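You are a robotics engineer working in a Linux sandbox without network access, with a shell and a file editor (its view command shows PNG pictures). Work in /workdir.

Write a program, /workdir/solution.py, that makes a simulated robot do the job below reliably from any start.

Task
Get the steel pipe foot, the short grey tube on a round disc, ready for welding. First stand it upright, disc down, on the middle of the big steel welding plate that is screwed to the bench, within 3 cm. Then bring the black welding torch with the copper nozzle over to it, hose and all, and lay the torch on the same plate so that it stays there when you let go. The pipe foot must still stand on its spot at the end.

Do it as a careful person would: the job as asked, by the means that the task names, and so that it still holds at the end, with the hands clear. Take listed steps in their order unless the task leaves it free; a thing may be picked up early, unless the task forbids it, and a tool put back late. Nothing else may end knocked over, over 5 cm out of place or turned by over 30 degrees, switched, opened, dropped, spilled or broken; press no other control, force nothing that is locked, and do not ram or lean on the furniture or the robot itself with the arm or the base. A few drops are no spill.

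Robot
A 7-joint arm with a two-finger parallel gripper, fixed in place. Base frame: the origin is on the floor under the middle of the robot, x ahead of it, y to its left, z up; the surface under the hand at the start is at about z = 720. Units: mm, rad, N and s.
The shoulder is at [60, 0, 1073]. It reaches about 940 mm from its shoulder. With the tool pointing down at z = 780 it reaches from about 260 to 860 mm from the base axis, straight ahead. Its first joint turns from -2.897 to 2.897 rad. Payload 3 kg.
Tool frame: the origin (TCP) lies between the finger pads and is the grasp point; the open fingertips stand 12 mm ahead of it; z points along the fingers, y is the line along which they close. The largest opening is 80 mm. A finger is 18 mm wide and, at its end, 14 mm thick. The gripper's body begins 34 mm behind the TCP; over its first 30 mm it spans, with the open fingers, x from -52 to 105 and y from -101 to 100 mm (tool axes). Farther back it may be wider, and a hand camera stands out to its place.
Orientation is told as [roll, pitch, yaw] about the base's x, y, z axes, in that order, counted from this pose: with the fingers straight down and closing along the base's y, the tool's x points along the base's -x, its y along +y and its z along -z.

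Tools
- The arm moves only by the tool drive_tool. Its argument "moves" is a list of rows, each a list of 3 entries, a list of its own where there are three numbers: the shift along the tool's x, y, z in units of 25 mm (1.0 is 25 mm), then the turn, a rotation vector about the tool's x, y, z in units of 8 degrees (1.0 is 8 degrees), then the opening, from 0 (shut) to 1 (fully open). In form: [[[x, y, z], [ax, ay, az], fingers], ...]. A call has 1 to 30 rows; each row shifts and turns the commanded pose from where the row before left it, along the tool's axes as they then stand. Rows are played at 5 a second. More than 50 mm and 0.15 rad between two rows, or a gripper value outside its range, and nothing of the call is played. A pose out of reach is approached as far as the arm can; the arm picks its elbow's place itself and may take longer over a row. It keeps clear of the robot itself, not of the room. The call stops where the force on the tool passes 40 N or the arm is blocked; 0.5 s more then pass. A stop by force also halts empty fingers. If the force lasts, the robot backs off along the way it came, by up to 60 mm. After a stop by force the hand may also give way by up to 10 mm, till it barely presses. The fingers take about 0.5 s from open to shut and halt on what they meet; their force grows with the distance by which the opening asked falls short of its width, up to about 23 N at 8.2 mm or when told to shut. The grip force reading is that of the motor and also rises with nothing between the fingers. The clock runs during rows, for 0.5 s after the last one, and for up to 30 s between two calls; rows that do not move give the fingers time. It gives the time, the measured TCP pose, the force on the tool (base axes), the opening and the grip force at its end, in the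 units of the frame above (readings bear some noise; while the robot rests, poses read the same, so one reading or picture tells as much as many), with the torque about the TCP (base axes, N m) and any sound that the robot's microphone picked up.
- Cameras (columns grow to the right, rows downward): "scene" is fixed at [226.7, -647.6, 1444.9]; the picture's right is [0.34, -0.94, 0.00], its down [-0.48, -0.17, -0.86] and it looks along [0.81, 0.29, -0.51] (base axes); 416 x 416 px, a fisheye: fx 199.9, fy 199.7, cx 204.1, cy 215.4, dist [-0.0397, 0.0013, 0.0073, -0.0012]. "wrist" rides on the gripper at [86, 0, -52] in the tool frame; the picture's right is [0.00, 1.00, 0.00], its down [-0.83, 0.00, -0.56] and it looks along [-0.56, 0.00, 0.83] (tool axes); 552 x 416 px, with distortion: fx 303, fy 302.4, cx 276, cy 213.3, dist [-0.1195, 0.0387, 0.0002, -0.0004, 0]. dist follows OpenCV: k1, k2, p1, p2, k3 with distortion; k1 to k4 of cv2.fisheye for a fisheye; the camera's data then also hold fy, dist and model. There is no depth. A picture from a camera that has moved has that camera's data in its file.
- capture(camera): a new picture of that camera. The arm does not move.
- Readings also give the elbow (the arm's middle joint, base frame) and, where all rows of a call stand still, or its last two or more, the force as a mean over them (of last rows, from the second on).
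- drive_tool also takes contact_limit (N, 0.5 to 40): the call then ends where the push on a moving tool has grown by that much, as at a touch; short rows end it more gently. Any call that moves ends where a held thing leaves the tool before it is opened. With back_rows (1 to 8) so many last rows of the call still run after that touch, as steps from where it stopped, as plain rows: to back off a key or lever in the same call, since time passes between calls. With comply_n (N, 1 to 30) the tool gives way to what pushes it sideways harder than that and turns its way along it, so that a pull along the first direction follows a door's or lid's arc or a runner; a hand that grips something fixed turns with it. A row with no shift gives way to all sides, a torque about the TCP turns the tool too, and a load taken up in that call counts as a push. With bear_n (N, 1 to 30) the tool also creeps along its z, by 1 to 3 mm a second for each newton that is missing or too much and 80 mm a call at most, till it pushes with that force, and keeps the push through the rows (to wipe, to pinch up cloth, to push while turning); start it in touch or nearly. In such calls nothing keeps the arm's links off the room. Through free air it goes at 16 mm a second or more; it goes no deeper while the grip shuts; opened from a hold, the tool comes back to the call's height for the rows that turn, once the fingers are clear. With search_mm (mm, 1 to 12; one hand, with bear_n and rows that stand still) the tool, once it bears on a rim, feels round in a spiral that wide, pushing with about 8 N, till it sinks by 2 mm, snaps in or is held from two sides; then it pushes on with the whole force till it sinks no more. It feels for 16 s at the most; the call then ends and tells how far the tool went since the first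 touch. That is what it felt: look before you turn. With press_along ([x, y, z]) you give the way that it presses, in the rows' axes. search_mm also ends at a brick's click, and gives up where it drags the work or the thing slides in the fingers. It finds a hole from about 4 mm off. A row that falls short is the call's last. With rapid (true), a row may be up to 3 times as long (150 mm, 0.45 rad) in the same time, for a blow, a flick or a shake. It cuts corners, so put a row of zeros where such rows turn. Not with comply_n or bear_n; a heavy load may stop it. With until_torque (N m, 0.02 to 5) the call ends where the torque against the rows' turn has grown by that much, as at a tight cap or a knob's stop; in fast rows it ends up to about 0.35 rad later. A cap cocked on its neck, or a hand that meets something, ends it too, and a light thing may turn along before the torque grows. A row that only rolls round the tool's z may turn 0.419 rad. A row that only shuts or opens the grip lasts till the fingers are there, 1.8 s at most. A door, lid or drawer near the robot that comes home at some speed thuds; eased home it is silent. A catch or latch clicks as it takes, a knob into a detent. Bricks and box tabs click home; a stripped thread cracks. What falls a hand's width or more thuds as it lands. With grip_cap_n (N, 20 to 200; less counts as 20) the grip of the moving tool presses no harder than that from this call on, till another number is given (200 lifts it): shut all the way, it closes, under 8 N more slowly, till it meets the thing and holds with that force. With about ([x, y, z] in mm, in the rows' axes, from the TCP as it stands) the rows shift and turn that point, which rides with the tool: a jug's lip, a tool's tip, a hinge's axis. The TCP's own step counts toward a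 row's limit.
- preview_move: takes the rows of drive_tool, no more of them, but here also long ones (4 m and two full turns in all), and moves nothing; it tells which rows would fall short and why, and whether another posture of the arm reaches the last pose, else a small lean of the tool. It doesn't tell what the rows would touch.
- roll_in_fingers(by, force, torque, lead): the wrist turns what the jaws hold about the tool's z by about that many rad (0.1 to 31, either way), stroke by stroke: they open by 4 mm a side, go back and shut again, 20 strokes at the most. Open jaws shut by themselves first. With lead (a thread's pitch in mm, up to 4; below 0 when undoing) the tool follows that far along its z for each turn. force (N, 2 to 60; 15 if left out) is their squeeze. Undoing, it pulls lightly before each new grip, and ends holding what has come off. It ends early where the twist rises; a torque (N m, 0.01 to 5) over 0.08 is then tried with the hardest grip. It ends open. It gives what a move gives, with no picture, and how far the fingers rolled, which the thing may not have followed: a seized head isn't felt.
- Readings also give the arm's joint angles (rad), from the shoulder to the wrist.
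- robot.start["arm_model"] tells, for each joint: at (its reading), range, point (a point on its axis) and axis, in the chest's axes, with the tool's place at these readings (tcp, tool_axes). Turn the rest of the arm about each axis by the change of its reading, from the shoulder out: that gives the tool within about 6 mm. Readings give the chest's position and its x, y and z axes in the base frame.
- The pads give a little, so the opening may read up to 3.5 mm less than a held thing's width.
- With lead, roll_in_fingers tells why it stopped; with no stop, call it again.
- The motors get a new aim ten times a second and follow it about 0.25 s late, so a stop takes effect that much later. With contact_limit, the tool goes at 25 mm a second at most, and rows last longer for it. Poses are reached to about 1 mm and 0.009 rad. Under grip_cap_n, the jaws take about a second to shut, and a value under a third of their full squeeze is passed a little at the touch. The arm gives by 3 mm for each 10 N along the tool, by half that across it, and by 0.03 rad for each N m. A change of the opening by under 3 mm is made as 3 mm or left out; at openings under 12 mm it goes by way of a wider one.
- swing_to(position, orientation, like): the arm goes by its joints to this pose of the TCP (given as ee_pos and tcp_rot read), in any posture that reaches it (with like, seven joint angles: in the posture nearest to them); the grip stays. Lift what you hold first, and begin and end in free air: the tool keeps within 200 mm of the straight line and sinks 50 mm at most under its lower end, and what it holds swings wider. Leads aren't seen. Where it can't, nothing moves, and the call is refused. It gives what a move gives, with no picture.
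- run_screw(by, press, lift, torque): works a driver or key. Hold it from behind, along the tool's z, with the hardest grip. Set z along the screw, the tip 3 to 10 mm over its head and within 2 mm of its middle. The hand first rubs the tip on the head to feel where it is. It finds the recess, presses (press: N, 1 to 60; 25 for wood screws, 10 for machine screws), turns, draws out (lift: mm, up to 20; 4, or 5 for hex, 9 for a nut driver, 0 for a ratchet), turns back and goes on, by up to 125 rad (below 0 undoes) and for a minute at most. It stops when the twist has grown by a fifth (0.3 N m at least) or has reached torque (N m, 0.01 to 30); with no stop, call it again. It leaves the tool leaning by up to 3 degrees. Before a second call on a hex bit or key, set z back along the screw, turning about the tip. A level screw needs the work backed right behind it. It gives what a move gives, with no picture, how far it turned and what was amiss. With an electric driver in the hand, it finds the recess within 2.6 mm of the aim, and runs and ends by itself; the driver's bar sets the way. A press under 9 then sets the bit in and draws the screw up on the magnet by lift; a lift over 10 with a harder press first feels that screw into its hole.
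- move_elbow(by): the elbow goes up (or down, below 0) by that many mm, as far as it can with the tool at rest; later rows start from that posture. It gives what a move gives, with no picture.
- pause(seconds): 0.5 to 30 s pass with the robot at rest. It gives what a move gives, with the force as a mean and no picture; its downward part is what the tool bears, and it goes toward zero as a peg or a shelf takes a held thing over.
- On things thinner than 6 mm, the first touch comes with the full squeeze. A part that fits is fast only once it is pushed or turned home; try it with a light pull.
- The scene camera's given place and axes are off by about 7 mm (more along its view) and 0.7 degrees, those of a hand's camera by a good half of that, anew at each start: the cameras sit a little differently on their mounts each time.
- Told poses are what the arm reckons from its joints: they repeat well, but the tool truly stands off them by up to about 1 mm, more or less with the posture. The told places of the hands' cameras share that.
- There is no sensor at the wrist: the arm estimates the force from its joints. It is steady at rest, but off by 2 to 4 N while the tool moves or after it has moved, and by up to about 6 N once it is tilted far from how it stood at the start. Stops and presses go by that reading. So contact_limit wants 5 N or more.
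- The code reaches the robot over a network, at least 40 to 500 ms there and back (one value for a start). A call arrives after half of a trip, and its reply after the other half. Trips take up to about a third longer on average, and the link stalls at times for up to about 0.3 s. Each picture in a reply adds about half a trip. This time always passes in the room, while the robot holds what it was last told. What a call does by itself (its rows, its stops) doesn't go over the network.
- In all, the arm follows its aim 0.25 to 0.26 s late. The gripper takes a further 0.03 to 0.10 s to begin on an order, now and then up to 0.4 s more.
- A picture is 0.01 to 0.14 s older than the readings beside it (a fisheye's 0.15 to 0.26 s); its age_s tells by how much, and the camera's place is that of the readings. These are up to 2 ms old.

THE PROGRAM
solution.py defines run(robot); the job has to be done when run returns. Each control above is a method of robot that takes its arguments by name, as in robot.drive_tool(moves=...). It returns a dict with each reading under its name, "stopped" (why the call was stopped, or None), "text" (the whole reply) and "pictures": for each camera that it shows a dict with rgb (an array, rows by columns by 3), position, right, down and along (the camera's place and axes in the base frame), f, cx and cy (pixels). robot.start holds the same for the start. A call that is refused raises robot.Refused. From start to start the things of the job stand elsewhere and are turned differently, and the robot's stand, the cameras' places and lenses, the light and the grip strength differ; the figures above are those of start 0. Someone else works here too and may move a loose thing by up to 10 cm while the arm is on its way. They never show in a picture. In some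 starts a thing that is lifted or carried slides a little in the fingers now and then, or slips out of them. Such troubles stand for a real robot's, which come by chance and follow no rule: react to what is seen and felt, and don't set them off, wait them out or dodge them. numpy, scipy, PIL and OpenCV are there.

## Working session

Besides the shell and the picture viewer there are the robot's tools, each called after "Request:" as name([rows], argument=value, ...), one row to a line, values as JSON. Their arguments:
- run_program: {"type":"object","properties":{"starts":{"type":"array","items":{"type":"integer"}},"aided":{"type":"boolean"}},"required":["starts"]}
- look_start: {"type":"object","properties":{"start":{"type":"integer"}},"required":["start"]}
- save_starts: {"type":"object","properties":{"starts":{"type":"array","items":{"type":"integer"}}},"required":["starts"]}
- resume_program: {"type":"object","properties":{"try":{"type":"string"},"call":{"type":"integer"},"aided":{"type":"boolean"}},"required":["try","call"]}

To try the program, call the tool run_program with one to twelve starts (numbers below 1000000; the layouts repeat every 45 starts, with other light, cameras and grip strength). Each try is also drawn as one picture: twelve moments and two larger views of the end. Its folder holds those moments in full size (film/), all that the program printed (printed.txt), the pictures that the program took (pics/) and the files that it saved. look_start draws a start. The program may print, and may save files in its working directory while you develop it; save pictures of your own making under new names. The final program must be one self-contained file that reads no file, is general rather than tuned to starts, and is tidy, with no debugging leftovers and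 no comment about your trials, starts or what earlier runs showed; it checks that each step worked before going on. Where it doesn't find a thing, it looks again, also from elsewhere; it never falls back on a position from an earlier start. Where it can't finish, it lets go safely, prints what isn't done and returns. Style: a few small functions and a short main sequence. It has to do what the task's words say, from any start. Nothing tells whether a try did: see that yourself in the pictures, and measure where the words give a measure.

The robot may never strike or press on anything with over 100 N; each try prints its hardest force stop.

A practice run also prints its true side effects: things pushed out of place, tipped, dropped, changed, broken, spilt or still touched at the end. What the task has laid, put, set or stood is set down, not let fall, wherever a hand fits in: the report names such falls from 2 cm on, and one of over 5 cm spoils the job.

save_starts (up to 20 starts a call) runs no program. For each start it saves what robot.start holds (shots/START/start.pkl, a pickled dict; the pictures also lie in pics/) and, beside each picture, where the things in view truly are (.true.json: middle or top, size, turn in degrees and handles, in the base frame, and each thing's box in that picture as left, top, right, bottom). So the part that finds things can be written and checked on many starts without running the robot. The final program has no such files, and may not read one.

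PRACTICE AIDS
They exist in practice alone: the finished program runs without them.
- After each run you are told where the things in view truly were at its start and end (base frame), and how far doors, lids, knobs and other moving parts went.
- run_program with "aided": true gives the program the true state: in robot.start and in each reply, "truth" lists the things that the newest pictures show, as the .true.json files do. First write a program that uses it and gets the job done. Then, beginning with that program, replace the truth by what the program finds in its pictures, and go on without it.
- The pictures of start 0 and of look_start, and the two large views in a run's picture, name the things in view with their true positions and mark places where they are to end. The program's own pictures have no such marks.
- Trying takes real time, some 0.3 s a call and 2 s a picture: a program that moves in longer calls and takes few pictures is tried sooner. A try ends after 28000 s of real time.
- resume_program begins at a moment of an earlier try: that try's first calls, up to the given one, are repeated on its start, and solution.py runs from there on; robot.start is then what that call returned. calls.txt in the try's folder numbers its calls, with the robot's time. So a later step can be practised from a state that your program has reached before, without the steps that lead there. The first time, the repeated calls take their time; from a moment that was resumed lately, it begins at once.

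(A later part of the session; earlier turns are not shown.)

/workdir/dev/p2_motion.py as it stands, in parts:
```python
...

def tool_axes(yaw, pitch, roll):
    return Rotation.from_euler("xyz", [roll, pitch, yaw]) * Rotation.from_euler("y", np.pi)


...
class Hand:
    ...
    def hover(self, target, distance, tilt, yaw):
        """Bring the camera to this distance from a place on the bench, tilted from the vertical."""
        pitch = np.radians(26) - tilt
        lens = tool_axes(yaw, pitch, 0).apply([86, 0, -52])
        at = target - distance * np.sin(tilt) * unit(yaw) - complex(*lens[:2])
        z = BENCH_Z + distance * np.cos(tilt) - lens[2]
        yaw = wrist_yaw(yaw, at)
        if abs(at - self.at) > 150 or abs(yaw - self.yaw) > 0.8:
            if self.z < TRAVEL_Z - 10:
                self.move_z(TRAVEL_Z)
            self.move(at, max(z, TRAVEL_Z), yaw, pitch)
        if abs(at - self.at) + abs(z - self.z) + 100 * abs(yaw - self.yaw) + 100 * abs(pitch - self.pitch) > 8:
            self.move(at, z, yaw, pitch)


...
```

```bash
cd /workdir/dev; cat p1_vision.py; cat hooks.py; cat res; cat steps; cat lg
```

```text
"""Stand the pipe foot on the middle of the welding plate, then lay the torch beside it.

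Places in the horizontal plane are complex numbers (x + iy, mm); angles are in rad.
"""
from collections import namedtuple
from contextlib import suppress

import cv2
import numpy as np
from scipy.spatial.transform import Rotation

BENCH_Z, PLATE_Z = 720, 732
PLATE_HALF = 200 + 150j
SHOULDER = 60
TRAVEL_Z = 980
ATTEMPTS = 12

Find = namedtuple("Find", "score at turn")


def unit(angle):
    return np.exp(1j * angle)


def wrap(angle, middle=0.0):
    return (angle - middle + np.pi) % (2 * np.pi) - np.pi + middle


def bearing(at):
    return np.angle(at - SHOULDER)


# ---------------------------------------------------------------- seeing

def lines(*ends, count=10):
    return np.concatenate([np.linspace(a, b, count) for a, b in ends])


def rings(*radii):
    return np.outer(radii, unit(np.arange(20) * np.pi / 10)).ravel()


def plate_outlines(*offsets):
    corners = [PLATE_HALF + d + 1j * d for d in offsets]
    return lines(*[(s * c, k * c.conjugate()) for c in corners for s in (1, -1) for k in (1, -1)], count=7)


# A model lists (colour cue, height above the support, weight, points seen from above).
PLATE = [("grey", 12, 1, plate_outlines(-3, -12, -50)), ("beige", 6, 1, plate_outlines(4, 14))]
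CLAMP = [("red", 46, 1, rings(4, 9)), ("red", 46, -1, rings(22))]
FOOT = [("grey", 4, 0.7, rings(15, 24, 31)), ("beige", 2, 0.7, rings(38, 46)),
        ("shade", 55, 1, rings(5, 11)), ("shade", 55, -1, rings(15.5, 20))]
FOOT_AFAR = [(cue, height, weight * (0.4 if cue == "shade" else 2), points) for cue, height, weight, points in FOOT]
# The torch's origin is its grip, behind the trigger; x points to the neck, y to the trigger's side.
TORCH = [("teal", 30, 1, lines((29 - 2j, 72 - 2j), (29 + 2j, 72 + 2j))),
         ("teal", 30, -1, lines((-25, 19), (25 - 14j, 75 - 14j), (83, 125), count=6)),
         ("red", 17, 0.7, lines((34 + 21j, 81 + 21j))),
         ("copper", 18, 0.7, lines((195 + 38j, 225 + 68j))),
         ("dark", 24, 0.7, lines((-31 - 13j, 89 - 13j), (-31 + 13j, 25 + 13j), (-75, -40))),
         ("dark", 20, -0.7, lines((-31 - 22j, 89 - 22j), (-65 + 22j, 25 + 22j), (-75 - 20j, -43 - 20j)))]


def bench_colour(pictures):
    """The bench top is the largest bright surface in view; it sets the white balance."""
    pixels = np.concatenate([p["rgb"][:280].reshape(-1, 3) for p in pictures]).astype(float)
    light = pixels.sum(1)
    low, high = np.percentile(light, [75, 93])
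    return np.median(pixels[(light >= low) & (light <= high)], axis=0)


def add_cues(picture, white):
    """Rate every pixel for each colour cue; the pixels of the open fingers count for nothing."""
    rgb = cv2.GaussianBlur(picture["rgb"].astype(np.float32), (0, 0), 0.8)
    r, g, b = np.moveaxis(np.log(rgb / white + 0.04), -1, 0)
    shade = -(r + g + b) / 3

    def ramp(value, low, high):
        return np.clip((value - low) / (high - low), 0, 1)

    grey = ramp(b - r, 0.03, 0.11)
    cues = dict(shade=shade, dark=ramp(shade, 0.3, 1.1), grey=grey, beige=1 - grey,
                teal=ramp(np.minimum(g, b) - r, 0.12, 0.3), red=ramp(r - g, 0.25, 0.55),
                copper=ramp(r - b, 0.2, 0.45))
    rows, columns = np.indices(shade.shape)
    clear = (rows < 285) | (abs(columns - picture["cx"]) < 95)
    return {**picture, **{name: (cue * clear).astype(np.float32) for name, cue in cues.items()}}


def top_view(picture, cue, places, z):
    """The cue as it is seen at these places of the horizontal plane at height z."""
    points = np.stack([places.real, places.imag, np.full(places.shape, z)], -1) - picture["position"]
    x, y, depth = (points @ np.array(picture[axis]) for axis in ("right", "down", "along"))
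    x, y = x / np.maximum(depth, 1), y / np.maximum(depth, 1)
    r2 = x * x + y * y
    bend = 1 + picture["dist"][0] * r2 + picture["dist"][1] * r2 * r2
    u = np.where((depth > 1) & (r2 < 2), picture["cx"] + picture["f"] * x * bend, -9)
    v = np.clip(picture["cy"] + picture["fy"] * y * bend, -9, 9999)
    return cv2.remap(picture[cue], u.astype(np.float32), v.astype(np.float32), cv2.INTER_LINEAR)


def match(picture, model, level, near, span, step, turns):
    """The model's best place within span of near, and its best turn."""
    half = int(span / step)
    rim = int(max(abs(points).max() for *_, points in model) / step) + 1
    axis = step * np.arange(-half - rim, half + rim + 1)
    places = near + axis[:, None] + 1j * axis
    views = [top_view(picture, cue, places, level + height) * (weight / len(points))
             for cue, height, weight, points in model]
    finds = []
    for turn in turns:
        score = np.zeros((2 * half + 1,) * 2, np.float32)
        for view, (*_, points) in zip(views, model):
            for cell in np.round(points * unit(turn) / step) + rim + 1j * rim:
                score += view[int(cell.real):, int(cell.imag):][:len(score), :len(score)]
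        i, j = np.unravel_index(score.argmax(), score.shape)
        finds.append(Find(float(score[i, j]), places[i + rim, j + rim], turn))
    return max(finds, key=lambda f: f.score)


def find(picture, model, level, near, span):
    """Search coarsely through all turns, then finely round the best."""
    is_round = model is not PLATE and model is not TORCH
    step = 10 if model is PLATE else 4 if span > 200 else 2.5
    coarse = match(picture, model, level, near, span, step, [0] if is_round else np.radians(range(0, 360, 5)))
    turns = [0] if is_round else coarse.turn + np.radians(np.arange(-5, 6))
    return match(picture, model, level, coarse.at, 3 * step, 1, turns)
import numpy as np, json
from spy import Spy
S={}
def truth(T):
    o={}
    if 'welding plate' in T: P=T['welding plate'];e=np.exp(1j*np.radians(P['yaw']));o['plate']=(complex(*P['top'][:2])+e*(10+10j),np.angle(e),720)
    if 'steel pipe foot' in T: f=T['steel pipe foot'];o['foot']=(complex(*f['centre'][:2]),0,f['centre'][2]-27)
    if 'welding torch' in T: t=T['welding torch'];e=np.exp(1j*np.radians(t['yaw']));o['torch']=(complex(*t['handles'][0][:2])+27*e,np.angle(-e),t['handles'][0][2]-15)
    return o
def fmt(x):
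    if isinstance(x,(complex,np.complexfloating)): return f"({x.real:.0f},{x.imag:.0f})"
    if isinstance(x,(float,np.floating)): return f"{x:.2f}" if abs(x)<1 else f"{x:.1f}" if abs(x)<50 else f"{x:.0f}"
    if hasattr(x,'score'): return f"s{x.score:.2f}"
    return str(x)
def state():
    T=S['r'].T;tr=truth(T)
    if len(tr)<3: return ''
    O,b,_=tr['plate'];L=lambda p:(p-O)/np.exp(1j*b);at,turn,z=tr['torch'];t=T['welding torch']
    return f"[grip {fmt(L(at))} z{z:.0f} t{(t['yaw']-np.degrees(b)+180)%360-180:.0f} tilt{t['tilt']} centre {fmt(L(complex(*t['centre'][:2])))} foot {fmt(L(tr['foot'][0]))} tilt{T['steel pipe foot']['tilt']}]"
def log(*a,quiet=False):
    r=S['r'];out=[fmt(x) for x in a];tr=truth(r.T)
    name=a[1] if a[0]=='glance' else a[0]
    if name in tr and hasattr(a[-1],'score'):
        at,turn,z=tr[name];f=a[-1];d=(f.at-at)/np.exp(1j*turn);k=2 if name=='plate' else 1
        out.append(f"err{fmt(d)}"+('' if name=='foot' else f"{np.degrees(np.angle(np.exp(1j*k*(f.turn-turn)))/k):.0f}"))
    if a[0] in('margin','laid','slipped'): out.append(state())
    r.say('DETAIL' if quiet else 'RESULT',*out)
def rag_place(p,O,b):
    import cv2
    X,Y=np.meshgrid(np.arange(560,1120,3.),np.arange(-440,-100,3.));P=O+np.exp(1j*b)*(X+1j*Y)
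    from p1_vision import top_view
    rgb=cv2.GaussianBlur(p['rgb'].astype(np.float32),(0,0),1.2);V=np.stack([top_view({**p,'c':rgb[...,k].copy()},'c',P,724) for k in range(3)],-1)+4
    ch=np.log(V[...,2]/V[...,0]);L=V.sum(-1);ok=L>.55*np.percentile(L,70)
    m=(ch>np.median(ch[ok])+.045)&ok
    m=cv2.morphologyEx(m.astype(np.uint8),cv2.MORPH_OPEN,np.ones((4,4)));m=cv2.morphologyEx(m,cv2.MORPH_CLOSE,np.ones((9,9)))
    n,lab,st,c=cv2.connectedComponentsWithStats(m)
    if n<2: return 'none'
    k=1+st[1:,4].argmax();pts=np.stack([X[lab==k],Y[lab==k]],-1).astype(np.float32);c,wh,a=cv2.minAreaRect(pts)
    return f"({pts[:,0].mean()-862:.0f},{pts[:,1].mean()+302:.0f}) {wh[0]:.0f}x{wh[1]:.0f} a{(a+45)%90-45:.0f}"
def wrap_run(run,G):
    def go(robot):
        import os,types,variant
        S['r']=r=Spy(robot);variant.apply(G,int(os.getcwd().split('start')[-1]));run(r);r.say('RESULT END',state())
        if G.get('RAG',True):
            try:
                h=G['Hand'](types.SimpleNamespace(start=r.pause(seconds=2),drive_tool=r.drive_tool));O,b,_=truth(r.T)['plate'];at=O+np.exp(1j*b)*(720-200j)
                h.move_z(1050);h.hover(at,750,np.radians(32),G['bearing'](at));r.tag='rag';p=r.capture(camera='wrist')['pictures']['wrist']
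                r.say('RESULT rag',rag_place(p,O,b))
            except Exception as e: r.say('RESULT hook',repr(e))
    return go
#!/bin/bash
for s in "$@"; do d=$(ls -d /workdir/runs/*_start$s | sort -V | tail -1); echo -n "== $s: "; grep RESULT $d/log.txt | grep -v "${SKIP:-glance\|RESULT plate\|RESULT clamp}" | sed 's/RESULT //;s/  */ /g;s/glance //;s/ tilt0//g;s/ z732//' | sed 's/ foot (-\?[0-9],-\?[0-9])//;s/^margin -[0-9][0-9][0-9] \(.*\) centre.*/\1]/' | uniq | head -${N:-24} | tr '\n' ';'; echo -n " el$(grep -o ' el [0-9]*' $d/log.txt | cut -c5- | sort -n | head -1)"; echo; done
#!/bin/bash
d=$(ls -d /workdir/runs/*_start$1 | sort -V | tail -1); grep "DETAIL step\|RESULT easy\|RESULT laid\|RESULT slipped" $d/log.txt | sed -n "${2:-1},${3:-40}p" | sed 's/DETAIL step //;s/ gap 3[34].*//;s/drag //;s/twist //;s/RESULT //;s/\[.*//' | tr '\n' ';'; echo
#!/bin/bash
d=$(ls -d /workdir/runs/*_start$1 | sort -V | tail -1); sed -n "${2:-1},${3:-\$}p" $d/log.txt | sed 's/drive_tool//;s/, /,/g;s/\.0 / /g;s/stopped in //;s/the force on the tool//;s/changed by as much as was.*|/felt |/'
```

```bash
cd /workdir/dev; sed -i 's/^def tool_axes(yaw, pitch, roll):/def tool_axes(yaw, pitch, roll=0.0):/; s/lens = tool_axes(yaw, pitch, 0)/lens = tool_axes(yaw, pitch)/' p2_motion.py; ./build; python3 -m pyflakes ../solution.py 2>/dev/null | head; cat spy.py; cat ends.py
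```

```text
"""Development-only wrapper: logs every call and truth into the run folder."""
import json, os, numpy as np, pickle
class Spy:
    def __init__(s, robot):
        s._r=robot; s.start=robot.start; s.Refused=robot.Refused; s.T={}; s.n=0; s.log=open('log.txt','w'); s.tag=''; s.k=0
        s.shots=[]; s.last=None; s._note('start',{},robot.start)
    def say(s,*a): print(*a,file=s.log,flush=True)
    def _note(s,name,kw,r):
        for t in r.get('truth') or []: s.T[t['name']]=t
        for c,p in (r.get('pictures') or {}).items():
            s.shots.append(dict(tag=s.tag,cam=c,truth=dict(s.T),seen=[t['name'] for t in r.get('truth') or []],meta={k:v for k,v in p.items() if k!='rgb'},last=getattr(s,'last',None)))
            pickle.dump(s.shots,open('shots.pkl','wb'))
        if 'ee_pos' in r:
            s.last={k:r.get(k) for k in('ee_pos','tcp_rot','finger_gap')}
            t=s.T.get('welding torch',{});f=s.T.get('steel pipe foot',{})
            s.say(f"{r['clock']:.0f}s",s.tag,name,np.round(r['ee_pos']).astype(int).tolist(),np.round(np.degrees(r['tcp_rot'])).astype(int).tolist(),'F',r['ft_force'],'M',r['torque'],'g',r['finger_gap'],'q7',r['joint angles'][6],'el',round(r['elbow'][2]),(r['stopped'] or '')[:70],r.get('heard',''),
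                  *(['| T',np.round(t['handles'][0]).astype(int).tolist(),t['yaw'],t['tilt'],'F',np.round(f.get('centre',0)).astype(int).tolist(),f.get('tilt')] if t else []))
    def __getattr__(s,name):
        f=getattr(s._r,name)
        def g(**kw):
            r=f(**kw); s._note(name,kw,r); return r
        return g
from view import *
ims=[];L=[]
for s in sys.argv[1:]:
    S=[x for x in shots(rundir(s)) if x['cam']=='wrist']
    ims+=[S[-3]['file'],S[-1]['file']];L+=[s,s]
mont(ims,'t.png',4,.72,L)
```

Request:
run_program(starts=[21], aided=true)

```text
start 21: the program ran to its end; ended at 165 s after 89 calls; force stops 0; side effects: none; picture: runs/024_start21/film.png
truly, at the start (base frame, mm): steel pipe foot middle [308.0, 247.0, 747.0], turned -119.0 degrees; welding plate top [467.0, 594.0, 732.0], turned -45.0 degrees; welding torch middle [745.0, 227.0, 744.0], turned -30.0 degrees
truly, at the end (base frame, mm): steel pipe foot middle [482.0, 595.0, 759.0], turned -90.0 degrees; welding plate top [467.0, 594.0, 732.0], turned -45.0 degrees; welding torch middle [472.0, 457.0, 747.0], turned -26.0 degrees
truly, parts that move: torch trigger slides from 0 (shut) to 5 (open) mm: -0 at the start, -0 to -0 on the way, -0 at the end; bench grinder start button slides from 0 (shut) to 5 (open) mm: -0 at the start, -0 to -0 on the way, -0 at the end; drive wheel turns from 0 (shut) to 360 (open) degrees: 0 at the start, 0 to 0 on the way, 0 at the end; welder power switch turns from 0 (shut) to 90 (open) degrees: 90 at the start, 90 to 90 on the way, 90 at the end; current dial turns from -60 (shut) to 60 (open) degrees: 0 at the start, 0 to 0 on the way, 0 at the end; bench grinder stop button slides from 0 (shut) to 5 (open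) mm: -0 at the start, -0 to -0 on the way, -0 at the end; trigger mode switch turns from 0 (shut) to 90 (open) degrees: 0 at the start, 0 to 0 on the way, 0 at the end; spool lid turns from 0 (shut) to 100 (open) degrees: -0 at the start, -0 to -0 on the way, -0 at the end
```

```bash
cd /workdir/dev; ./res 21
```

```text
== 21: [grip (511,-24) z726 t15 tilt3];cover 0.47;laid pulled (331,-287) 0.00 [grip (514,-34) z726 t21 tilt4 centre (455,-88)];[grip (514,-34) z726 t21 tilt4];cover 0.29;easy True 2.6 (152,-33);laid (153,-45) 750 t 19 0.75 0.07 33.9 [grip (152,-50) z733 t19 tilt1 centre (90,-103)];margin 18.9 [grip (152,-50) t19 centre (90,-103)];END [grip (152,-50) t19 centre (90,-103)];rag (-31,4) 195x192 a0; el1104
```

Request:
run_program(starts=[38,42,34,3,27,41], aided=true)

```text
start 38: the program ran to its end; ended at 287 s after 136 calls; force stops 1, the hardest at 40 N; side effects: none; picture: runs/025_start38/film.png
truly, at the start (base frame, mm): steel pipe foot middle [482.0, 347.0, 747.0], turned -36.0 degrees; welding plate top [502.0, 700.0, 732.0], turned -45.0 degrees; welding torch middle [786.0, 317.0, 734.0], turned 119.0 degrees
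truly, at the end (base frame, mm): steel pipe foot middle [517.0, 699.0, 759.0], turned -19.0 degrees; welding plate top [502.0, 700.0, 732.0], turned -45.0 degrees; welding torch middle [786.0, 317.0, 734.0], turned 119.0 degrees
truly, parts that move: drive wheel turns from 0 (shut) to 360 (open) degrees: 0 at the start, 0 to 0 on the way, 0 at the end; bench grinder start button slides from 0 (shut) to 5 (open) mm: -0 at the start, -0 to -0 on the way, -0 at the end; torch trigger slides from 0 (shut) to 5 (open) mm: -0 at the start, -0 to -0 on the way, -0 at the end; bench grinder stop button slides from 0 (shut) to 5 (open) mm: -0 at the start, -0 to -0 on the way, -0 at the end; spool lid turns from 0 (shut) to 100 (open) degrees: -0 at the start, -0 to -0 on the way, -0 at the end
Not done: the torch does not lie on the plate.

start 42: the program ran to its end; ended at 277 s after 161 calls; force stops 0; side effects: none; picture: runs/025_start42/film.png
truly, at the start (base frame, mm): steel pipe foot middle [455.0, 262.0, 747.0], turned -39.0 degrees; welding plate top [650.0, 340.0, 732.0], turned -90.0 degrees; welding torch middle [546.0, -304.0, 735.0], turned -25.0 degrees; pliers middle [652.0, 577.0, 728.0], turned 5.0 degrees
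truly, at the end (base frame, mm): steel pipe foot middle [662.0, 332.0, 759.0], turned -49.0 degrees; welding plate top [650.0, 340.0, 732.0], turned -90.0 degrees; welding torch middle [659.0, 157.0, 781.0], turned 138.0 degrees
truly, parts that move: drive wheel turns from 0 (shut) to 360 (open) degrees: 0 at the start, 0 to 0 on the way, 0 at the end; torch trigger slides from 0 (shut) to 5 (open) mm: -0 at the start, -0 to -0 on the way, -0 at the end; welder power switch turns from 0 (shut) to 90 (open) degrees: 90 at the start, 90 to 90 on the way, 90 at the end; bench grinder stop button slides from 0 (shut) to 5 (open) mm: -0 at the start, -0 to -0 on the way, -0 at the end; bench grinder start button slides from 0 (shut) to 5 (open) mm: -0 at the start, -0 to -0 on the way, -0 at the end; spool lid turns from 0 (shut) to 100 (open) degrees: -0 at the start, -0 to -0 on the way, -0 at the end; trigger mode switch turns from 0 (shut) to 90 (open) degrees: 0 at the start, 0 to 0 on the way, 0 at the end; upper bench drawer slides from 0 (shut) to 360 (open) mm: 0 at the start, 0 to 0 on the way, 0 at the end
Not done: the torch does not lie on the plate.

start 34: the program ran to its end; ended at 228 s after 136 calls; force stops 0; side effects: none; picture: runs/025_start34/film.png
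truly, at the start (base frame, mm): steel pipe foot middle [484.0, 380.0, 747.0], turned 56.0 degrees; welding plate top [467.0, 665.0, 732.0], turned -45.0 degrees; welding torch middle [616.0, 159.0, 735.0], turned 65.0 degrees
truly, at the end (base frame, mm): steel pipe foot middle [480.0, 668.0, 759.0], turned 9.0 degrees; welding plate top [467.0, 665.0, 732.0], turned -45.0 degrees; welding torch middle [499.0, 479.0, 743.0], turned 20.0 degrees
truly, parts that move: drive wheel turns from 0 (shut) to 360 (open) degrees: 0 at the start, 0 to 0 on the way, 0 at the end; torch trigger slides from 0 (shut) to 5 (open) mm: -0 at the start, -0 to -0 on the way, -0 at the end; bench grinder start button slides from 0 (shut) to 5 (open) mm: -0 at the start, -0 to -0 on the way, -0 at the end; bench grinder stop button slides from 0 (shut) to 5 (open) mm: -0 at the start, -0 to -0 on the way, -0 at the end

start 3: the program ran to its end; ended at 106 s after 64 calls; force stops 0; side effects: none; picture: runs/025_start3/film.png
truly, at the start (base frame, mm): steel pipe foot middle [382.0, 307.0, 747.0], turned -110.0 degrees; welding plate top [502.0, 629.0, 732.0], turned -45.0 degrees; welding torch middle [737.0, 286.0, 735.0], turned 136.0 degrees
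truly, at the end (base frame, mm): steel pipe foot middle [516.0, 633.0, 759.0], turned -100.0 degrees; welding plate top [502.0, 629.0, 732.0], turned -45.0 degrees; welding torch middle [561.0, 468.0, 747.0], turned 70.0 degrees
truly, parts that move: torch trigger slides from 0 (shut) to 5 (open) mm: -0 at the start, -0 to -0 on the way, -0 at the end; drive wheel turns from 0 (shut) to 360 (open) degrees: 0 at the start, 0 to 0 on the way, 0 at the end; bench grinder start button slides from 0 (shut) to 5 (open) mm: -0 at the start, -0 to -0 on the way, -0 at the end; bench grinder stop button slides from 0 (shut) to 5 (open) mm: -0 at the start, -0 to -0 on the way, -0 at the end

start 27: the program ran to its end; ended at 134 s after 83 calls; force stops 0; side effects: none; picture: runs/025_start27/film.png
truly, at the start (base frame, mm): steel pipe foot middle [410.0, 215.0, 747.0], turned -61.0 degrees; welding plate top [502.0, 629.0, 732.0], turned -45.0 degrees; welding torch middle [770.0, 31.0, 735.0], turned 34.0 degrees; earth magnet middle [689.0, 581.0, 755.0], turned -70.0 degrees
truly, at the end (base frame, mm): steel pipe foot middle [512.0, 618.0, 759.0], turned -74.0 degrees; welding plate top [502.0, 629.0, 732.0], turned -45.0 degrees; welding torch middle [559.0, 500.0, 747.0], turned 160.0 degrees
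truly, parts that move: torch trigger slides from 0 (shut) to 5 (open) mm: -0 at the start, -0 to -0 on the way, -0 at the end; drive wheel turns from 0 (shut) to 360 (open) degrees: 0 at the start, 0 to 0 on the way, 0 at the end; bench grinder start button slides from 0 (shut) to 5 (open) mm: -0 at the start, -0 to -0 on the way, -0 at the end; bench grinder stop button slides from 0 (shut) to 5 (open) mm: -0 at the start, -0 to -0 on the way, -0 at the end; upper bench drawer slides from 0 (shut) to 360 (open) mm: 0 at the start, 0 to 0 on the way, 0 at the end; lower bench drawer slides from 0 (shut) to 360 (open) mm: 0 at the start, 0 to 0 on the way, 0 at the end

start 41: the program ran to its end; ended at 222 s after 134 calls; force stops 13, the hardest at 58 N; side effects: none; picture: runs/025_start41/film.png
truly, at the start (base frame, mm): steel pipe foot middle [414.0, 361.0, 747.0], turned -136.0 degrees; welding plate top [537.0, 665.0, 732.0], turned -45.0 degrees; welding torch middle [715.0, 261.0, 735.0], turned -2.0 degrees
truly, at the end (base frame, mm): steel pipe foot middle [553.0, 666.0, 759.0], turned -76.0 degrees; welding plate top [537.0, 665.0, 732.0], turned -45.0 degrees; welding torch middle [530.0, 520.0, 747.0], turned -1.0 degrees
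truly, parts that move: torch trigger slides from 0 (shut) to 5 (open) mm: -0 at the start, -0 to 0.2 on the way, -0 at the end; drive wheel turns from 0 (shut) to 360 (open) degrees: 0 at the start, 0 to 0 on the way, 0 at the end; bench grinder start button slides from 0 (shut) to 5 (open) mm: -0 at the start, -0 to -0 on the way, -0 at the end; welder power switch turns from 0 (shut) to 90 (open) degrees: 90 at the start, 90 to 90 on the way, 90 at the end; bench grinder stop button slides from 0 (shut) to 5 (open) mm: -0 at the start, -0 to -0 on the way, -0 at the end; current dial turns from -60 (shut) to 60 (open) degrees: 0 at the start, 0 to 0 on the way, 0 at the end
```

```bash
cd /workdir/dev; N=30 ./res 38 42 34 3 27 41
```

```text
== 38: [grip (381,-88) z721 t164 tilt5];cover 0.14;slipped Blocked (373,-111) 770 [grip (381,-88) z721 t164 tilt5 centre (462,-80)];[grip (381,-88) z721 t164 tilt5];cover 0.14;slipped Blocked (530,-119) 902 [grip (381,-88) z721 t164 tilt5 centre (462,-80)];[grip (381,-88) z721 t164 tilt5];cover 0.14;slipped Blocked (529,-119) 896 [grip (381,-88) z721 t164 tilt5 centre (462,-80)];[grip (381,-88) z721 t164 tilt5];cover 0.13;slipped Blocked (531,-118) 893 [grip (381,-88) z721 t164 tilt5 centre (462,-80)];[grip (381,-88) z721 t164 tilt5];cover 0.14;slipped Blocked (528,-118) 896 [grip (381,-88) z721 t164 tilt5 centre (462,-80)];[grip (381,-88) z721 t164 tilt5];cover 0.14;slipped Blocked (523,-118) 919 [grip (381,-88) z721 t164 tilt5 centre (462,-80)];[grip (381,-88) z721 t164 tilt5];cover 0.14;slipped Blocked (524,-118) 919 [grip (381,-88) z721 t164 tilt5 centre (462,-80)];[grip (381,-88) z721 t164 tilt5];cover 0.13;slipped Blocked (525,-118) 908 [grip (381,-88) z721 t164 tilt5 centre (462,-80)];[grip (381,-88) z721 t164 tilt5];cover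 0.14;slipped Blocked (524,-117) 908 [grip (381,-88) z721 t164 tilt5 centre (462,-80)];[grip (381,-88) z721 t164 tilt5];cover 0.13;slipped Blocked (529,-116) 903 [grip (381,-88) z721 t164 tilt5 centre (462,-80)]; el1079
== 42: [grip (639,-33) z720 t65];cover 0.06;easy True 5.2 (57,-116);laid (124,-63) 767 t -126 1.9 -0.08 33.8 [grip (121,-64) z734 t-126 tilt2 centre (142,15)];margin -26.3 [grip (130,-65) z738 t-132 tilt69 centre (173,-1)];cover 0.00;slipped Missed (137,-81) 804 [grip (130,-65) z738 t-132 tilt69 centre (173,-1)];margin -29.9 [grip (130,-65) z738 t-132 tilt69 centre (173,-1)];cover 0.00;slipped Missed (142,-79) 804 [grip (130,-65) z738 t-132 tilt69 centre (173,-1)];margin -29.4 [grip (130,-65) z738 t-132 tilt69 centre (173,-1)];cover 0.00;slipped Missed (142,-79) 804 [grip (130,-65) z738 t-132 tilt69 centre (173,-1)];margin -30.4 [grip (130,-65) z738 t-132 tilt69 centre (173,-1)];cover 0.00;slipped Missed (142,-79) 804 [grip (130,-65) z738 t-132 tilt69 centre (173,-1)];margin -30.4 [grip (130,-65) z738 t-132 tilt69 centre (173,-1)];cover 0.00;slipped Missed (142,-80) 804 [grip (130,-65) z738 t-132 tilt69 centre (173,-1)];margin -27.4 [grip (130,-65) z738 t-132 tilt69 centre (173,-1)];cover 0.00;slipped Missed (139,-83) 805 [grip (130,-65) z738 t-132 tilt69 centre (173,-1)];margin -29.9 [grip (130,-65) z738 t-132 tilt69 centre (173,-1)];cover 0.00;slipped Missed (142,-80) 804 [grip (130,-65) z738 t-132 tilt69 centre (173,-1)];margin -29.9 [grip (130,-65) z738 t-132 tilt69 centre (173,-1)];cover 0.00;slipped Missed (142,-80) 804 [grip (130,-65) z738 t-132 tilt69 centre (173,-1)];margin -29.9 [grip (130,-65) z738 t-132 tilt69 centre (173,-1)];cover 0.00; el1235
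== 34: [grip (399,-201) z720 t110];cover 0.00;slipped Missed (401,-202) 790 [grip (394,-205) z720 t116 centre (455,-260)];[grip (394,-205) z720 t116];cover 0.00;easy True 2.5 (108,-36);laid (156,-41) 752 t 66 0.25 -0.03 33.8 [grip (152,-42) z734 t66 tilt1 centre (149,-124)];margin -4.2 [grip (154,-44) z737 t67 tilt15 centre (151,-125)];cover 0.00;easy False 0.49 (158,-43);drawn 2.8;laid (153,-34) 748 t 63 -0.57 -0.15 33.8 [grip (149,-35) z734 t63 tilt2 centre (141,-117)];margin 2.4 [grip (151,-37) z737 t65 tilt17 centre (144,-119)];END [grip (151,-37) z737 t65 tilt17 centre (144,-119)];rag (-35,21) 196x195 a-5; el1157
== 3: [grip (323,-117) z720 t-179];cover 0.03;easy True 1.9 (41,-93);laid (85,-25) 749 t 118 1.7 -0.23 33.9 [grip (85,-26) t118 centre (147,-79)];margin 2.4 [grip (87,-26) z733 t115 tilt2 centre (146,-82)];END [grip (87,-26) z733 t115 tilt2 centre (146,-82)];rag (4,11) 197x199 a4; el1141
== 27: [grip (588,-163) z720 t79];cover 0.00;easy True 2.8 (73,-12);laid (66,-120) 751 t -155 0.50 -0.06 33.8 [grip (66,-120) t-155 centre (122,-61) foot (5,-11)];margin 21.6 [grip (65,-120) t-155 centre (122,-61) foot (5,-11)];END [grip (65,-120) t-155 centre (122,-61) foot (5,-11)];rag (2,-0) 204x189 a0; el1137
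== 41: [grip (438,-97) z721 t43 tilt1];cover 0.09;easy False 5.2 (254,-160);slipped Missed (-120,-393) 839 [grip (216,-300) z720 t91 centre (247,-376)];[grip (223,-299) z720 t93];cover 0.00;easy True -7.4 (152,-44);laid (145,-22) 752 t 54 -3.1 -0.29 33.9 [grip (147,-21) z734 t54 tilt2 centre (125,-100)];margin 7.9 [grip (122,-44) t44 centre (88,-117)];END [grip (122,-44) t44 centre (88,-117)];rag (-1,2) 197x198 a5; el1096
```

View /workdir/runs/025_start38/film.png

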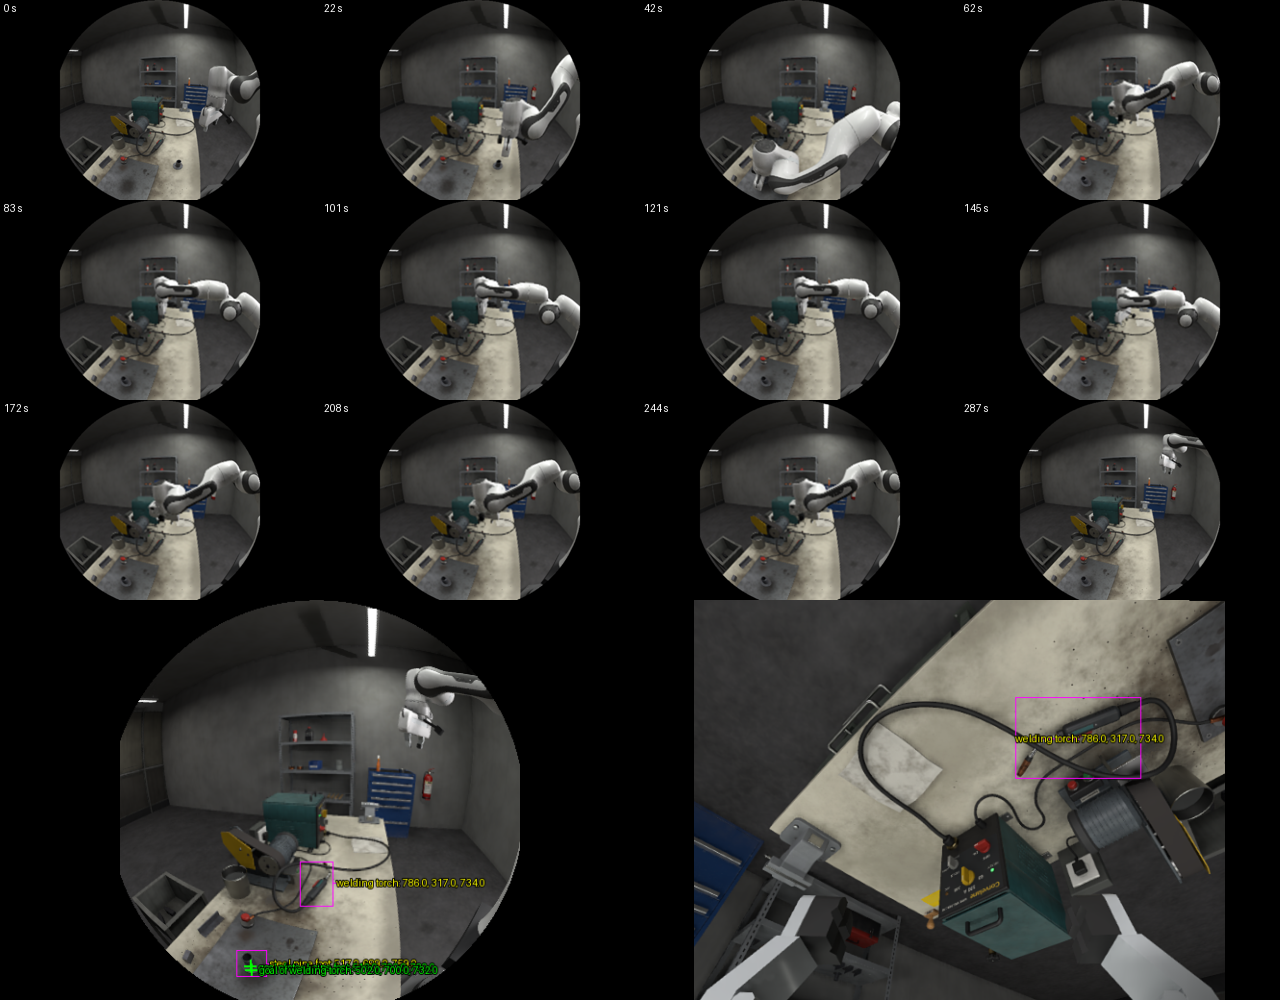

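```bash
cd /workdir/dev; grep -n "slipped\|margin" ../runs/025_start38/log.txt | head -3; ./lg 38 40 58 | cut -c1-200; echo; grep -n "40 N\|passed\|blocked" ../runs/025_start41/log.txt | cut -c1-220 | head -20
```

```text
27:RESULT margin -315 [grip (381,-88) z721 t164 tilt5 centre (462,-80) foot (1,-0) tilt0]
33:RESULT slipped Blocked (373,-111) 770 [grip (381,-88) z721 t164 tilt5 centre (462,-80) foot (1,-0) tilt0]
38:RESULT margin -315 [grip (381,-88) z721 t164 tilt5 centre (462,-80) foot (1,-0) tilt0]
82s   [786,260,976] [0,8,48] F [0.3,-0.3,-0.2] M [-0.08,-0.14,0.04] g 80 q7 -0.469 el 1133   | T [736,345,736] 119 5 F [517,699,759] 0
84s   [794,253,960] [0,7,39] F [0.4,-0.9,0.4] M [-0.08,-0.12,-0.03] g 80 q7 -0.346 el 1108   | T [736,345,736] 119 5 F [517,699,759] 0
88s   [809,243,902] [0,5,26] F [0.0,-1.2,0.8] M [0.12,-0.1,0.08] g 80 q7 -0.134 el 1094   | T [736,345,736] 119 5 F [517,699,759] 0
RESULT slipped Blocked (530,-119) 902 [grip (381,-88) z721 t164 tilt5 centre (462,-80) foot (1,-0) tilt0]
89s   [809,243,902] [0,5,26] F [-0.1,-1.2,1.1] M [0.12,-0.11,0.08] g 80 q7 -0.134 el 1094   | T [736,345,736] 119 5 F [517,699,759] 0
90s   [809,243,902] [0,5,26] F [0.0,-1.2,1.0] M [0.12,-0.1,0.07] g 80 q7 -0.134 el 1094   | T [736,345,736] 119 5 F [517,699,759] 0
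91s   [807,242,931] [0,5,26] F [-0.4,-0.6,0.6] M [-0.03,-0.01,0.02] g 80 q7 -0.134 el 1108   | T [736,345,736] 119 5 F [517,699,759] 0
95s   [699,311,980] [0,18,121] F [0.9,-0.9,-0.2] M [-0.22,-0.03,0.02] g 80 q7 -1.377 el 1289   | T [736,345,736] 119 5 F [517,699,759] 0
96s   [698,311,972] [0,18,121] F [0.3,-0.5,0.2] M [-0.12,0.11,-0.06] g 80 q7 -1.37 el 1288   | T [736,345,736] 119 5 F [517,699,759] 0
RESULT glance torch s2.75 err(-3,-2)2
RESULT margin -314 [grip (381,-88) z721 t164 tilt5 centre (462,-80) foot (1,-0) tilt0]
RESULT cover 0.14
101s   [786,259,975] [0,8,47] F [-0.3,-0.5,1.0] M [-0.04,-0.16,0.1] g 80 q7 -0.466 el 1113   | T [736,345,736] 119 5 F [517,699,759] 0
102s   [791,255,964] [0,7,42] F [0.4,-0.3,0.2] M [-0.12,0.0,-0.09] g 80 q7 -0.389 el 1132   | T [736,345,736] 119 5 F [517,699,759] 0
106s   [809,244,896] [0,5,25] F [0.8,-1.0,1.1] M [-0.12,0.13,0.14] g 80 q7 -0.127 el 1096   | T [736,345,736] 119 5 F [517,699,759] 0
RESULT slipped Blocked (529,-119) 896 [grip (381,-88) z721 t164 tilt5 centre (462,-80) foot (1,-0) tilt0]
108s   [809,244,897] [0,5,25] F [0.9,-1.0,1.0] M [-0.13,0.12,0.15] g 80 q7 -0.127 el 1096   | T [736,345,736] 119 5 F [517,699,759] 0
109s   [809,244,897] [0,5,25] F [0.8,-0.9,1.0] M [-0.14,0.12,0.14] g 80 q7 -0.127 el 1096   | T [736,345,736] 119 5 F [517,699,759] 0
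110s   [807,243,925] [0,5,25] F [-0.2,-0.7,1.6] M [-0.16,-0.12,0.07] g 80 q7 -0.122 el 1118   | T [736,345,736] 119 5 F [517,699,759] 0

89:121s  drive_tool [295, 356, 995] [0, -8, -12] F [18.3, -6.1, -11.0] M [-0.16, -0.36, 0.27] g 33.9 q7 1.506 el 1396 stopped in row 3: the force on the tool passed its limit at 43 N (the   | T [269, 362, 988] -12.0 13 F
91:122s  drive_tool [280, 374, 990] [-1, -8, -8] F [18.4, -6.3, -11.0] M [-0.09, -0.23, -0.2] g 33.9 q7 1.468 el 1398 stopped in row 3: the force on the tool passed its limit at 48 N (the   | T [261, 377, 979] -9.0 12 F 
93:123s  drive_tool [272, 386, 988] [-1, -8, -14] F [15.0, -5.9, -9.9] M [0.06, -0.23, 0.15] g 33.9 q7 1.585 el 1398 stopped in row 3: the force on the tool passed its limit at 44 N (the   | T [259, 389, 973] -15.0 11 F 
95:125s  drive_tool [265, 396, 985] [-1, -8, -13] F [16.2, -7.0, -9.7] M [0.04, -0.18, 0.18] g 33.6 q7 1.58 el 1398 stopped in row 3: the force on the tool passed its limit at 45 N (the   | T [256, 397, 967] -14.0 11 F [
97:126s  drive_tool [255, 407, 985] [-2, -9, -12] F [18.2, -7.2, -11.2] M [-0.12, -0.33, 0.14] g 33.9 q7 1.583 el 1398 stopped in row 3: the force on the tool passed its limit at 49 N (the   | T [249, 408, 966] -13.0 11 
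99:127s  drive_tool [253, 410, 983] [-2, -9, -12] F [18.7, -8.3, -10.3] M [0.0, -0.35, -0.04] g 33.9 q7 1.59 el 1397 stopped in row 3: the force on the tool passed its limit at 47 N (the   | T [247, 411, 964] -14.0 11 F 
101:128s  drive_tool [249, 415, 983] [-2, -9, -15] F [19.6, -6.7, -10.7] M [-0.19, -0.48, 0.02] g 33.9 q7 1.642 el 1397 stopped in row 3: the force on the tool passed its limit at 53 N (the   | T [244, 416, 964] -17.0 11
103:129s  drive_tool [246, 418, 983] [-2, -9, -16] F [21.7, -9.3, -11.4] M [-0.27, -0.26, 0.09] g 33.9 q7 1.669 el 1397 stopped in row 3: the force on the tool passed its limit at 58 N (the   | T [241, 419, 964] -18.0 11
105:130s  drive_tool [243, 420, 982] [-2, -10, -16] F [20.3, -6.8, -10.1] M [-0.2, -0.29, 0.14] g 33.9 q7 1.684 el 1397 stopped in row 3: the force on the tool passed its limit at 50 N (the   | T [238, 421, 963] -18.0 10
107:131s  drive_tool [244, 421, 981] [-2, -10, -16] F [20.3, -8.5, -11.0] M [0.16, -0.36, 0.24] g 33.9 q7 1.684 el 1397 stopped in row 3: the force on the tool passed its limit at 56 N (the   | T [239, 422, 962] -18.0 10
109:132s  drive_tool [240, 428, 941] [-2, -9, -13] F [20.6, -7.9, -9.6] M [-0.13, -0.23, -0.08] g 33.9 q7 1.639 el 1392 stopped in row 3: the force on the tool passed its limit at 46 N (the   | T [235, 429, 922] -15.0 9 
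111:134s  drive_tool [234, 436, 902] [-1, -9, -17] F [19.7, -8.7, -7.3] M [0.03, -0.35, 0.39] g 33.9 q7 1.745 el 1383 stopped in row 3: the force on the tool passed its limit at 48 N (the   | T [229, 437, 882] -19.0 7 F 
113:135s  drive_tool [231, 440, 876] [-2, -9, -12] F [16.1, -6.2, -7.8] M [-0.25, -0.24, -0.22] g 33.6 q7 1.674 el 1375 stopped in row 3: the force on the tool passed its limit at 47 N (the   | T [238, 438, 851] -13.0 4 
```

View /workdir/runs/025_start41/film.png

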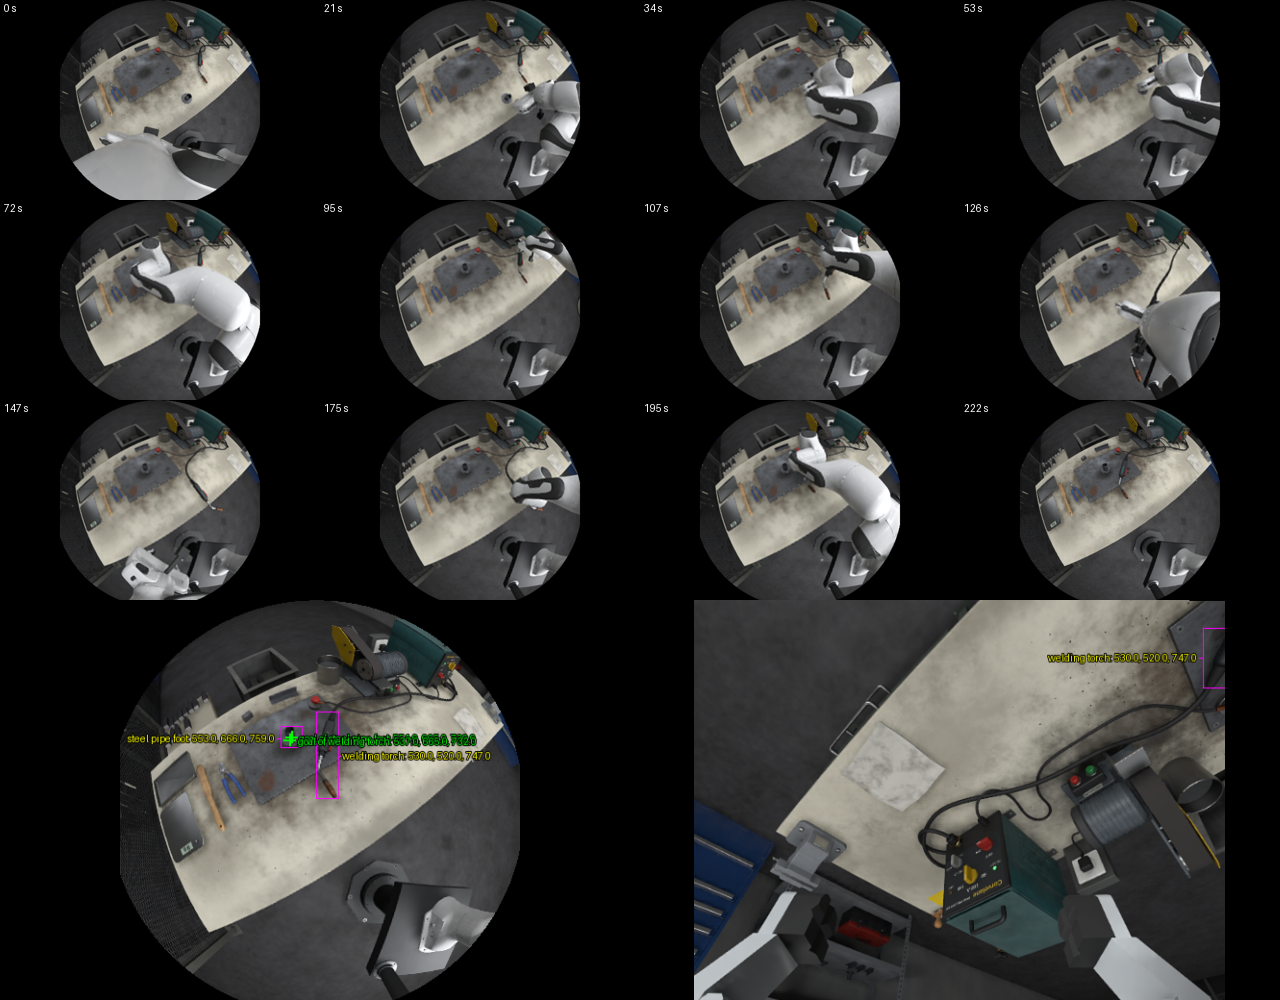

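```bash
cd /workdir/dev; ./lg 38 26 37 | cut -c1-170; ./steps 41 1 32
```

```text
RESULT glance torch s2.82 err(-1,-1)2
RESULT margin -315 [grip (381,-88) z721 t164 tilt5 centre (462,-80) foot (1,-0) tilt0]
RESULT cover 0.14
65s   [682,346,893] [-12,1,121] F [-1.5,-0.8,0.5] M [-0.12,-0.17,0.12] g 80 q7 -1.449 el 1282   | T [736,345,736] 119 5 F [517,699,759] 0
70s   [699,356,798] [-12,0,121] F [-1.4,-0.9,0.7] M [-0.1,-0.08,0.12] g 80 q7 -1.429 el 1217   | T [736,345,736] 119 5 F [517,699,759] 0
RESULT glance torch s2.11 err(-2,-1)3
73s   [704,359,770] [-12,0,121] F [-0.1,-0.3,1.0] M [-0.18,0.07,0.19] g 80 q7 -1.424 el 1197 row 2:  passed its limit at 40 N (the   | T [736,345,736] 119 5 F [517,699,75
RESULT slipped Blocked (373,-111) 770 [grip (381,-88) z721 t164 tilt5 centre (462,-80) foot (1,-0) tilt0]
74s   [704,359,771] [-12,0,121] F [-0.1,-0.2,1.0] M [-0.19,0.07,0.19] g 80 q7 -1.424 el 1197   | T [736,345,736] 119 5 F [517,699,759] 0
76s   [703,359,879] [-12,0,121] F [-0.7,-0.5,-0.2] M [-0.28,-0.1,0.02] g 80 q7 -1.447 el 1257   | T [736,345,736] 119 5 F [517,699,759] 0
78s   [698,310,971] [0,18,121] F [-0.4,0.0,0.3] M [-0.18,-0.05,0.07] g 80 q7 -1.372 el 1288   | T [736,345,736] 119 5 F [517,699,759] 0
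RESULT glance torch s2.83 err(-2,-1)2
(431,-168) 790 t 41 0.53 0.06;(428,-172) 790 t 43 1.9 -0.18;(369,-175) 801 t 35 2.1 0.00;(311,-167) 813 t 35 2.6 -0.17;(254,-160) 825 t 27 5.2 -0.06;easy False 5.2 (254,-160);(254,-160) 884 t 25 5.3 0.08;(254,-161) 943 t 28 5.1 0.10;(254,-160) 999 t 33 7.1 -0.22;(241,-218) 999 t 23 7.2 0.09;(228,-276) 1000 t 28 8.2 0.19;(215,-334) 1001 t 36 10.1 0.07;(201,-392) 1000 t 39 10.6 0.23;(200,-400) 1000 t 49 12.0 -0.33;(142,-401) 1000 t 35 14.4 0.36;(84,-400) 998 t 49 21.5 -0.85;(36,-399) 995 t 32 17.3 0.22;(13,-397) 990 t 36 17.5 -0.25;(-2,-394) 988 t 31 14.8 0.10;(-13,-392) 985 t 31 16.4 0.13;(-28,-391) 985 t 33 18.0 0.09;(-32,-390) 983 t 32 19.1 -0.09;(-38,-390) 983 t 30 18.6 -0.03;(-42,-390) 983 t 28 22.0 0.04;(-46,-390) 982 t 28 19.2 0.09;(-46,-389) 981 t 28 20.4 0.19;(-54,-387) 941 t 32 20.2 -0.13;(-64,-386) 902 t 27 20.1 0.34;(-69,-385) 876 t 32 15.8 -0.27;(-120,-393) 839 t 21 0.17 -0.24 gap 0.00;slipped Missed (-120,-393) 839 ;(198,-246) 799 t 85 0.19 -0.24;
```

```bash
cd /workdir/dev; for s in 91 8 16 14; do echo "== $s"; ./steps $s 1 34 | sed 's/ t -\?[0-9]* / /g; s/ -\?0\.[0-9]*;/;/g'; done
```

```text
== 91
(407,-169) 790 2.1;(399,-151) 790 0.36;(340,-148) 794 4.4;easy False 4.4 (340,-148);(340,-148) 853 1.1;(341,-147) 914 1.5;(340,-148) 974 3.7;(341,-147) 1001 2.8;(312,-200) 1000 2.7;(283,-252) 1000 0.96;(254,-305) 999 4.8;(225,-357) 1000 3.0;(199,-399) 1000 3.6;(140,-400) 1000 4.8;(79,-399) 1000 5.4;(19,-400) 1000 5.7;(-41,-401) 1000 4.7;(-99,-400) 999 6.3;(-118,-399) 943 6.4;(-136,-399) 886 4.7;(-155,-400) 829 5.2;(-170,-400) 780 4.9;(-129,-356) 782 1.8;(-88,-313) 784 4.1;(-46,-270) 786 1.6;(-5,-225) 788 1.4;(38,-184) 790 2.3;(40,-179) 791 2.9;(79,-135) 796 1.8;(115,-88) 804 1.5;(152,-40) 811 0.56;(159,-42) 812 3.0;(159,-43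) 800 1.2;(159,-42) 785 -0.44;
== 8
(527,-150) 791 1.7;(467,-150) 793 0.98;(409,-151) 795 6.1;easy False 6.1 (409,-151);(406,-151) 854 2.5;(408,-150) 914 2.3;(409,-151) 974 1.5;(409,-151) 1001 2.9;(371,-196) 1000 4.0;(332,-242) 1000 5.8;(293,-287) 1000 4.9;(255,-334) 999 3.4;(216,-380) 1000 4.1;(200,-400) 1000 4.2;(140,-400) 999 3.7;(80,-400) 999 5.0;(20,-400) 1000 5.4;(-40,-400) 999 3.9;(-99,-399) 1000 5.3;(-118,-400) 943 4.5;(-136,-400) 886 3.7;(-154,-400) 829 4.7;(-169,-399) 779 5.2;(-129,-357) 781 2.5;(-87,-313) 783 2.2;(-46,-270) 785 1.7;(-4,-227) 787 1.8;(37,-183) 790 1.5;(39,-180) 789 2.0;(83,-139) 797 2.3;(81,-79) 802 3.5;(138,-61) 808 0.77;(153,-29) 812 1.7;(153,-28) 800 1.7;
== 16
(459,-178) 790 1.6;(449,-155) 789 -0.40;(390,-154) 793 3.1;(330,-154) 795 2.6;(271,-147) 798 4.3;easy False 4.3 (271,-147);(271,-148) 857 2.2;(271,-147) 918 3.8;(271,-147) 977 2.7;(270,-147) 1000 2.1;(254,-205) 1001 3.2;(238,-263) 1000 3.8;(222,-320) 1001 3.8;(205,-377) 1001 3.8;(199,-400) 999 2.7;(140,-400) 1000 4.3;(80,-399) 1000 3.6;(20,-400) 1000 5.3;(-40,-400) 1000 3.0;(-100,-400) 1000 4.1;(-118,-400) 942 3.6;(-137,-400) 885 3.3;(-154,-400) 828 5.0;(-170,-400) 781 3.6;(-128,-357) 782 2.3;(-86,-313) 784 3.4;(-44,-269) 786 2.9;(-4,-227) 787 1.2;(37,-183) 790 1.8;(41,-181) 789 2.6;(77,-134) 797 2.6;(117,-89) 805 2.1;(154,-44) 811 1.9;(158,-41) 813 2.1;
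== 14
(391,-180) 790 2.4;(382,-152) 789 -0.82;(324,-150) 793 5.2;easy False 5.2 (324,-150);(322,-150) 854 -0.39;(324,-150) 913 5.5;(323,-150) 974 1.5;(324,-150) 1000 2.4;(298,-204) 1000 3.3;(271,-258) 1000 4.5;(244,-311) 1000 2.1;(218,-364) 999 4.5;(200,-400) 1001 2.8;(140,-401) 1001 5.8;(80,-401) 1001 6.0;(20,-400) 1000 4.8;(-40,-401) 1000 5.4;(-99,-401) 1001 6.0;(-100,-400) 1000 4.8;(-118,-399) 942 5.5;(-136,-398) 886 8.1;(-155,-400) 829 3.6;(-170,-399) 780 5.7;(-129,-357) 782 3.4;(-89,-312) 784 3.6;(-47,-270) 785 2.6;(-6,-226) 788 1.0;(37,-183) 789 1.4;(40,-179) 791 1.5;(78,-133) 796 1.3;(114,-87) 804 1.0;(153,-42) 811 -1.0;(159,-39) 812 -0.74;(160,-42) 800 0.88;
```

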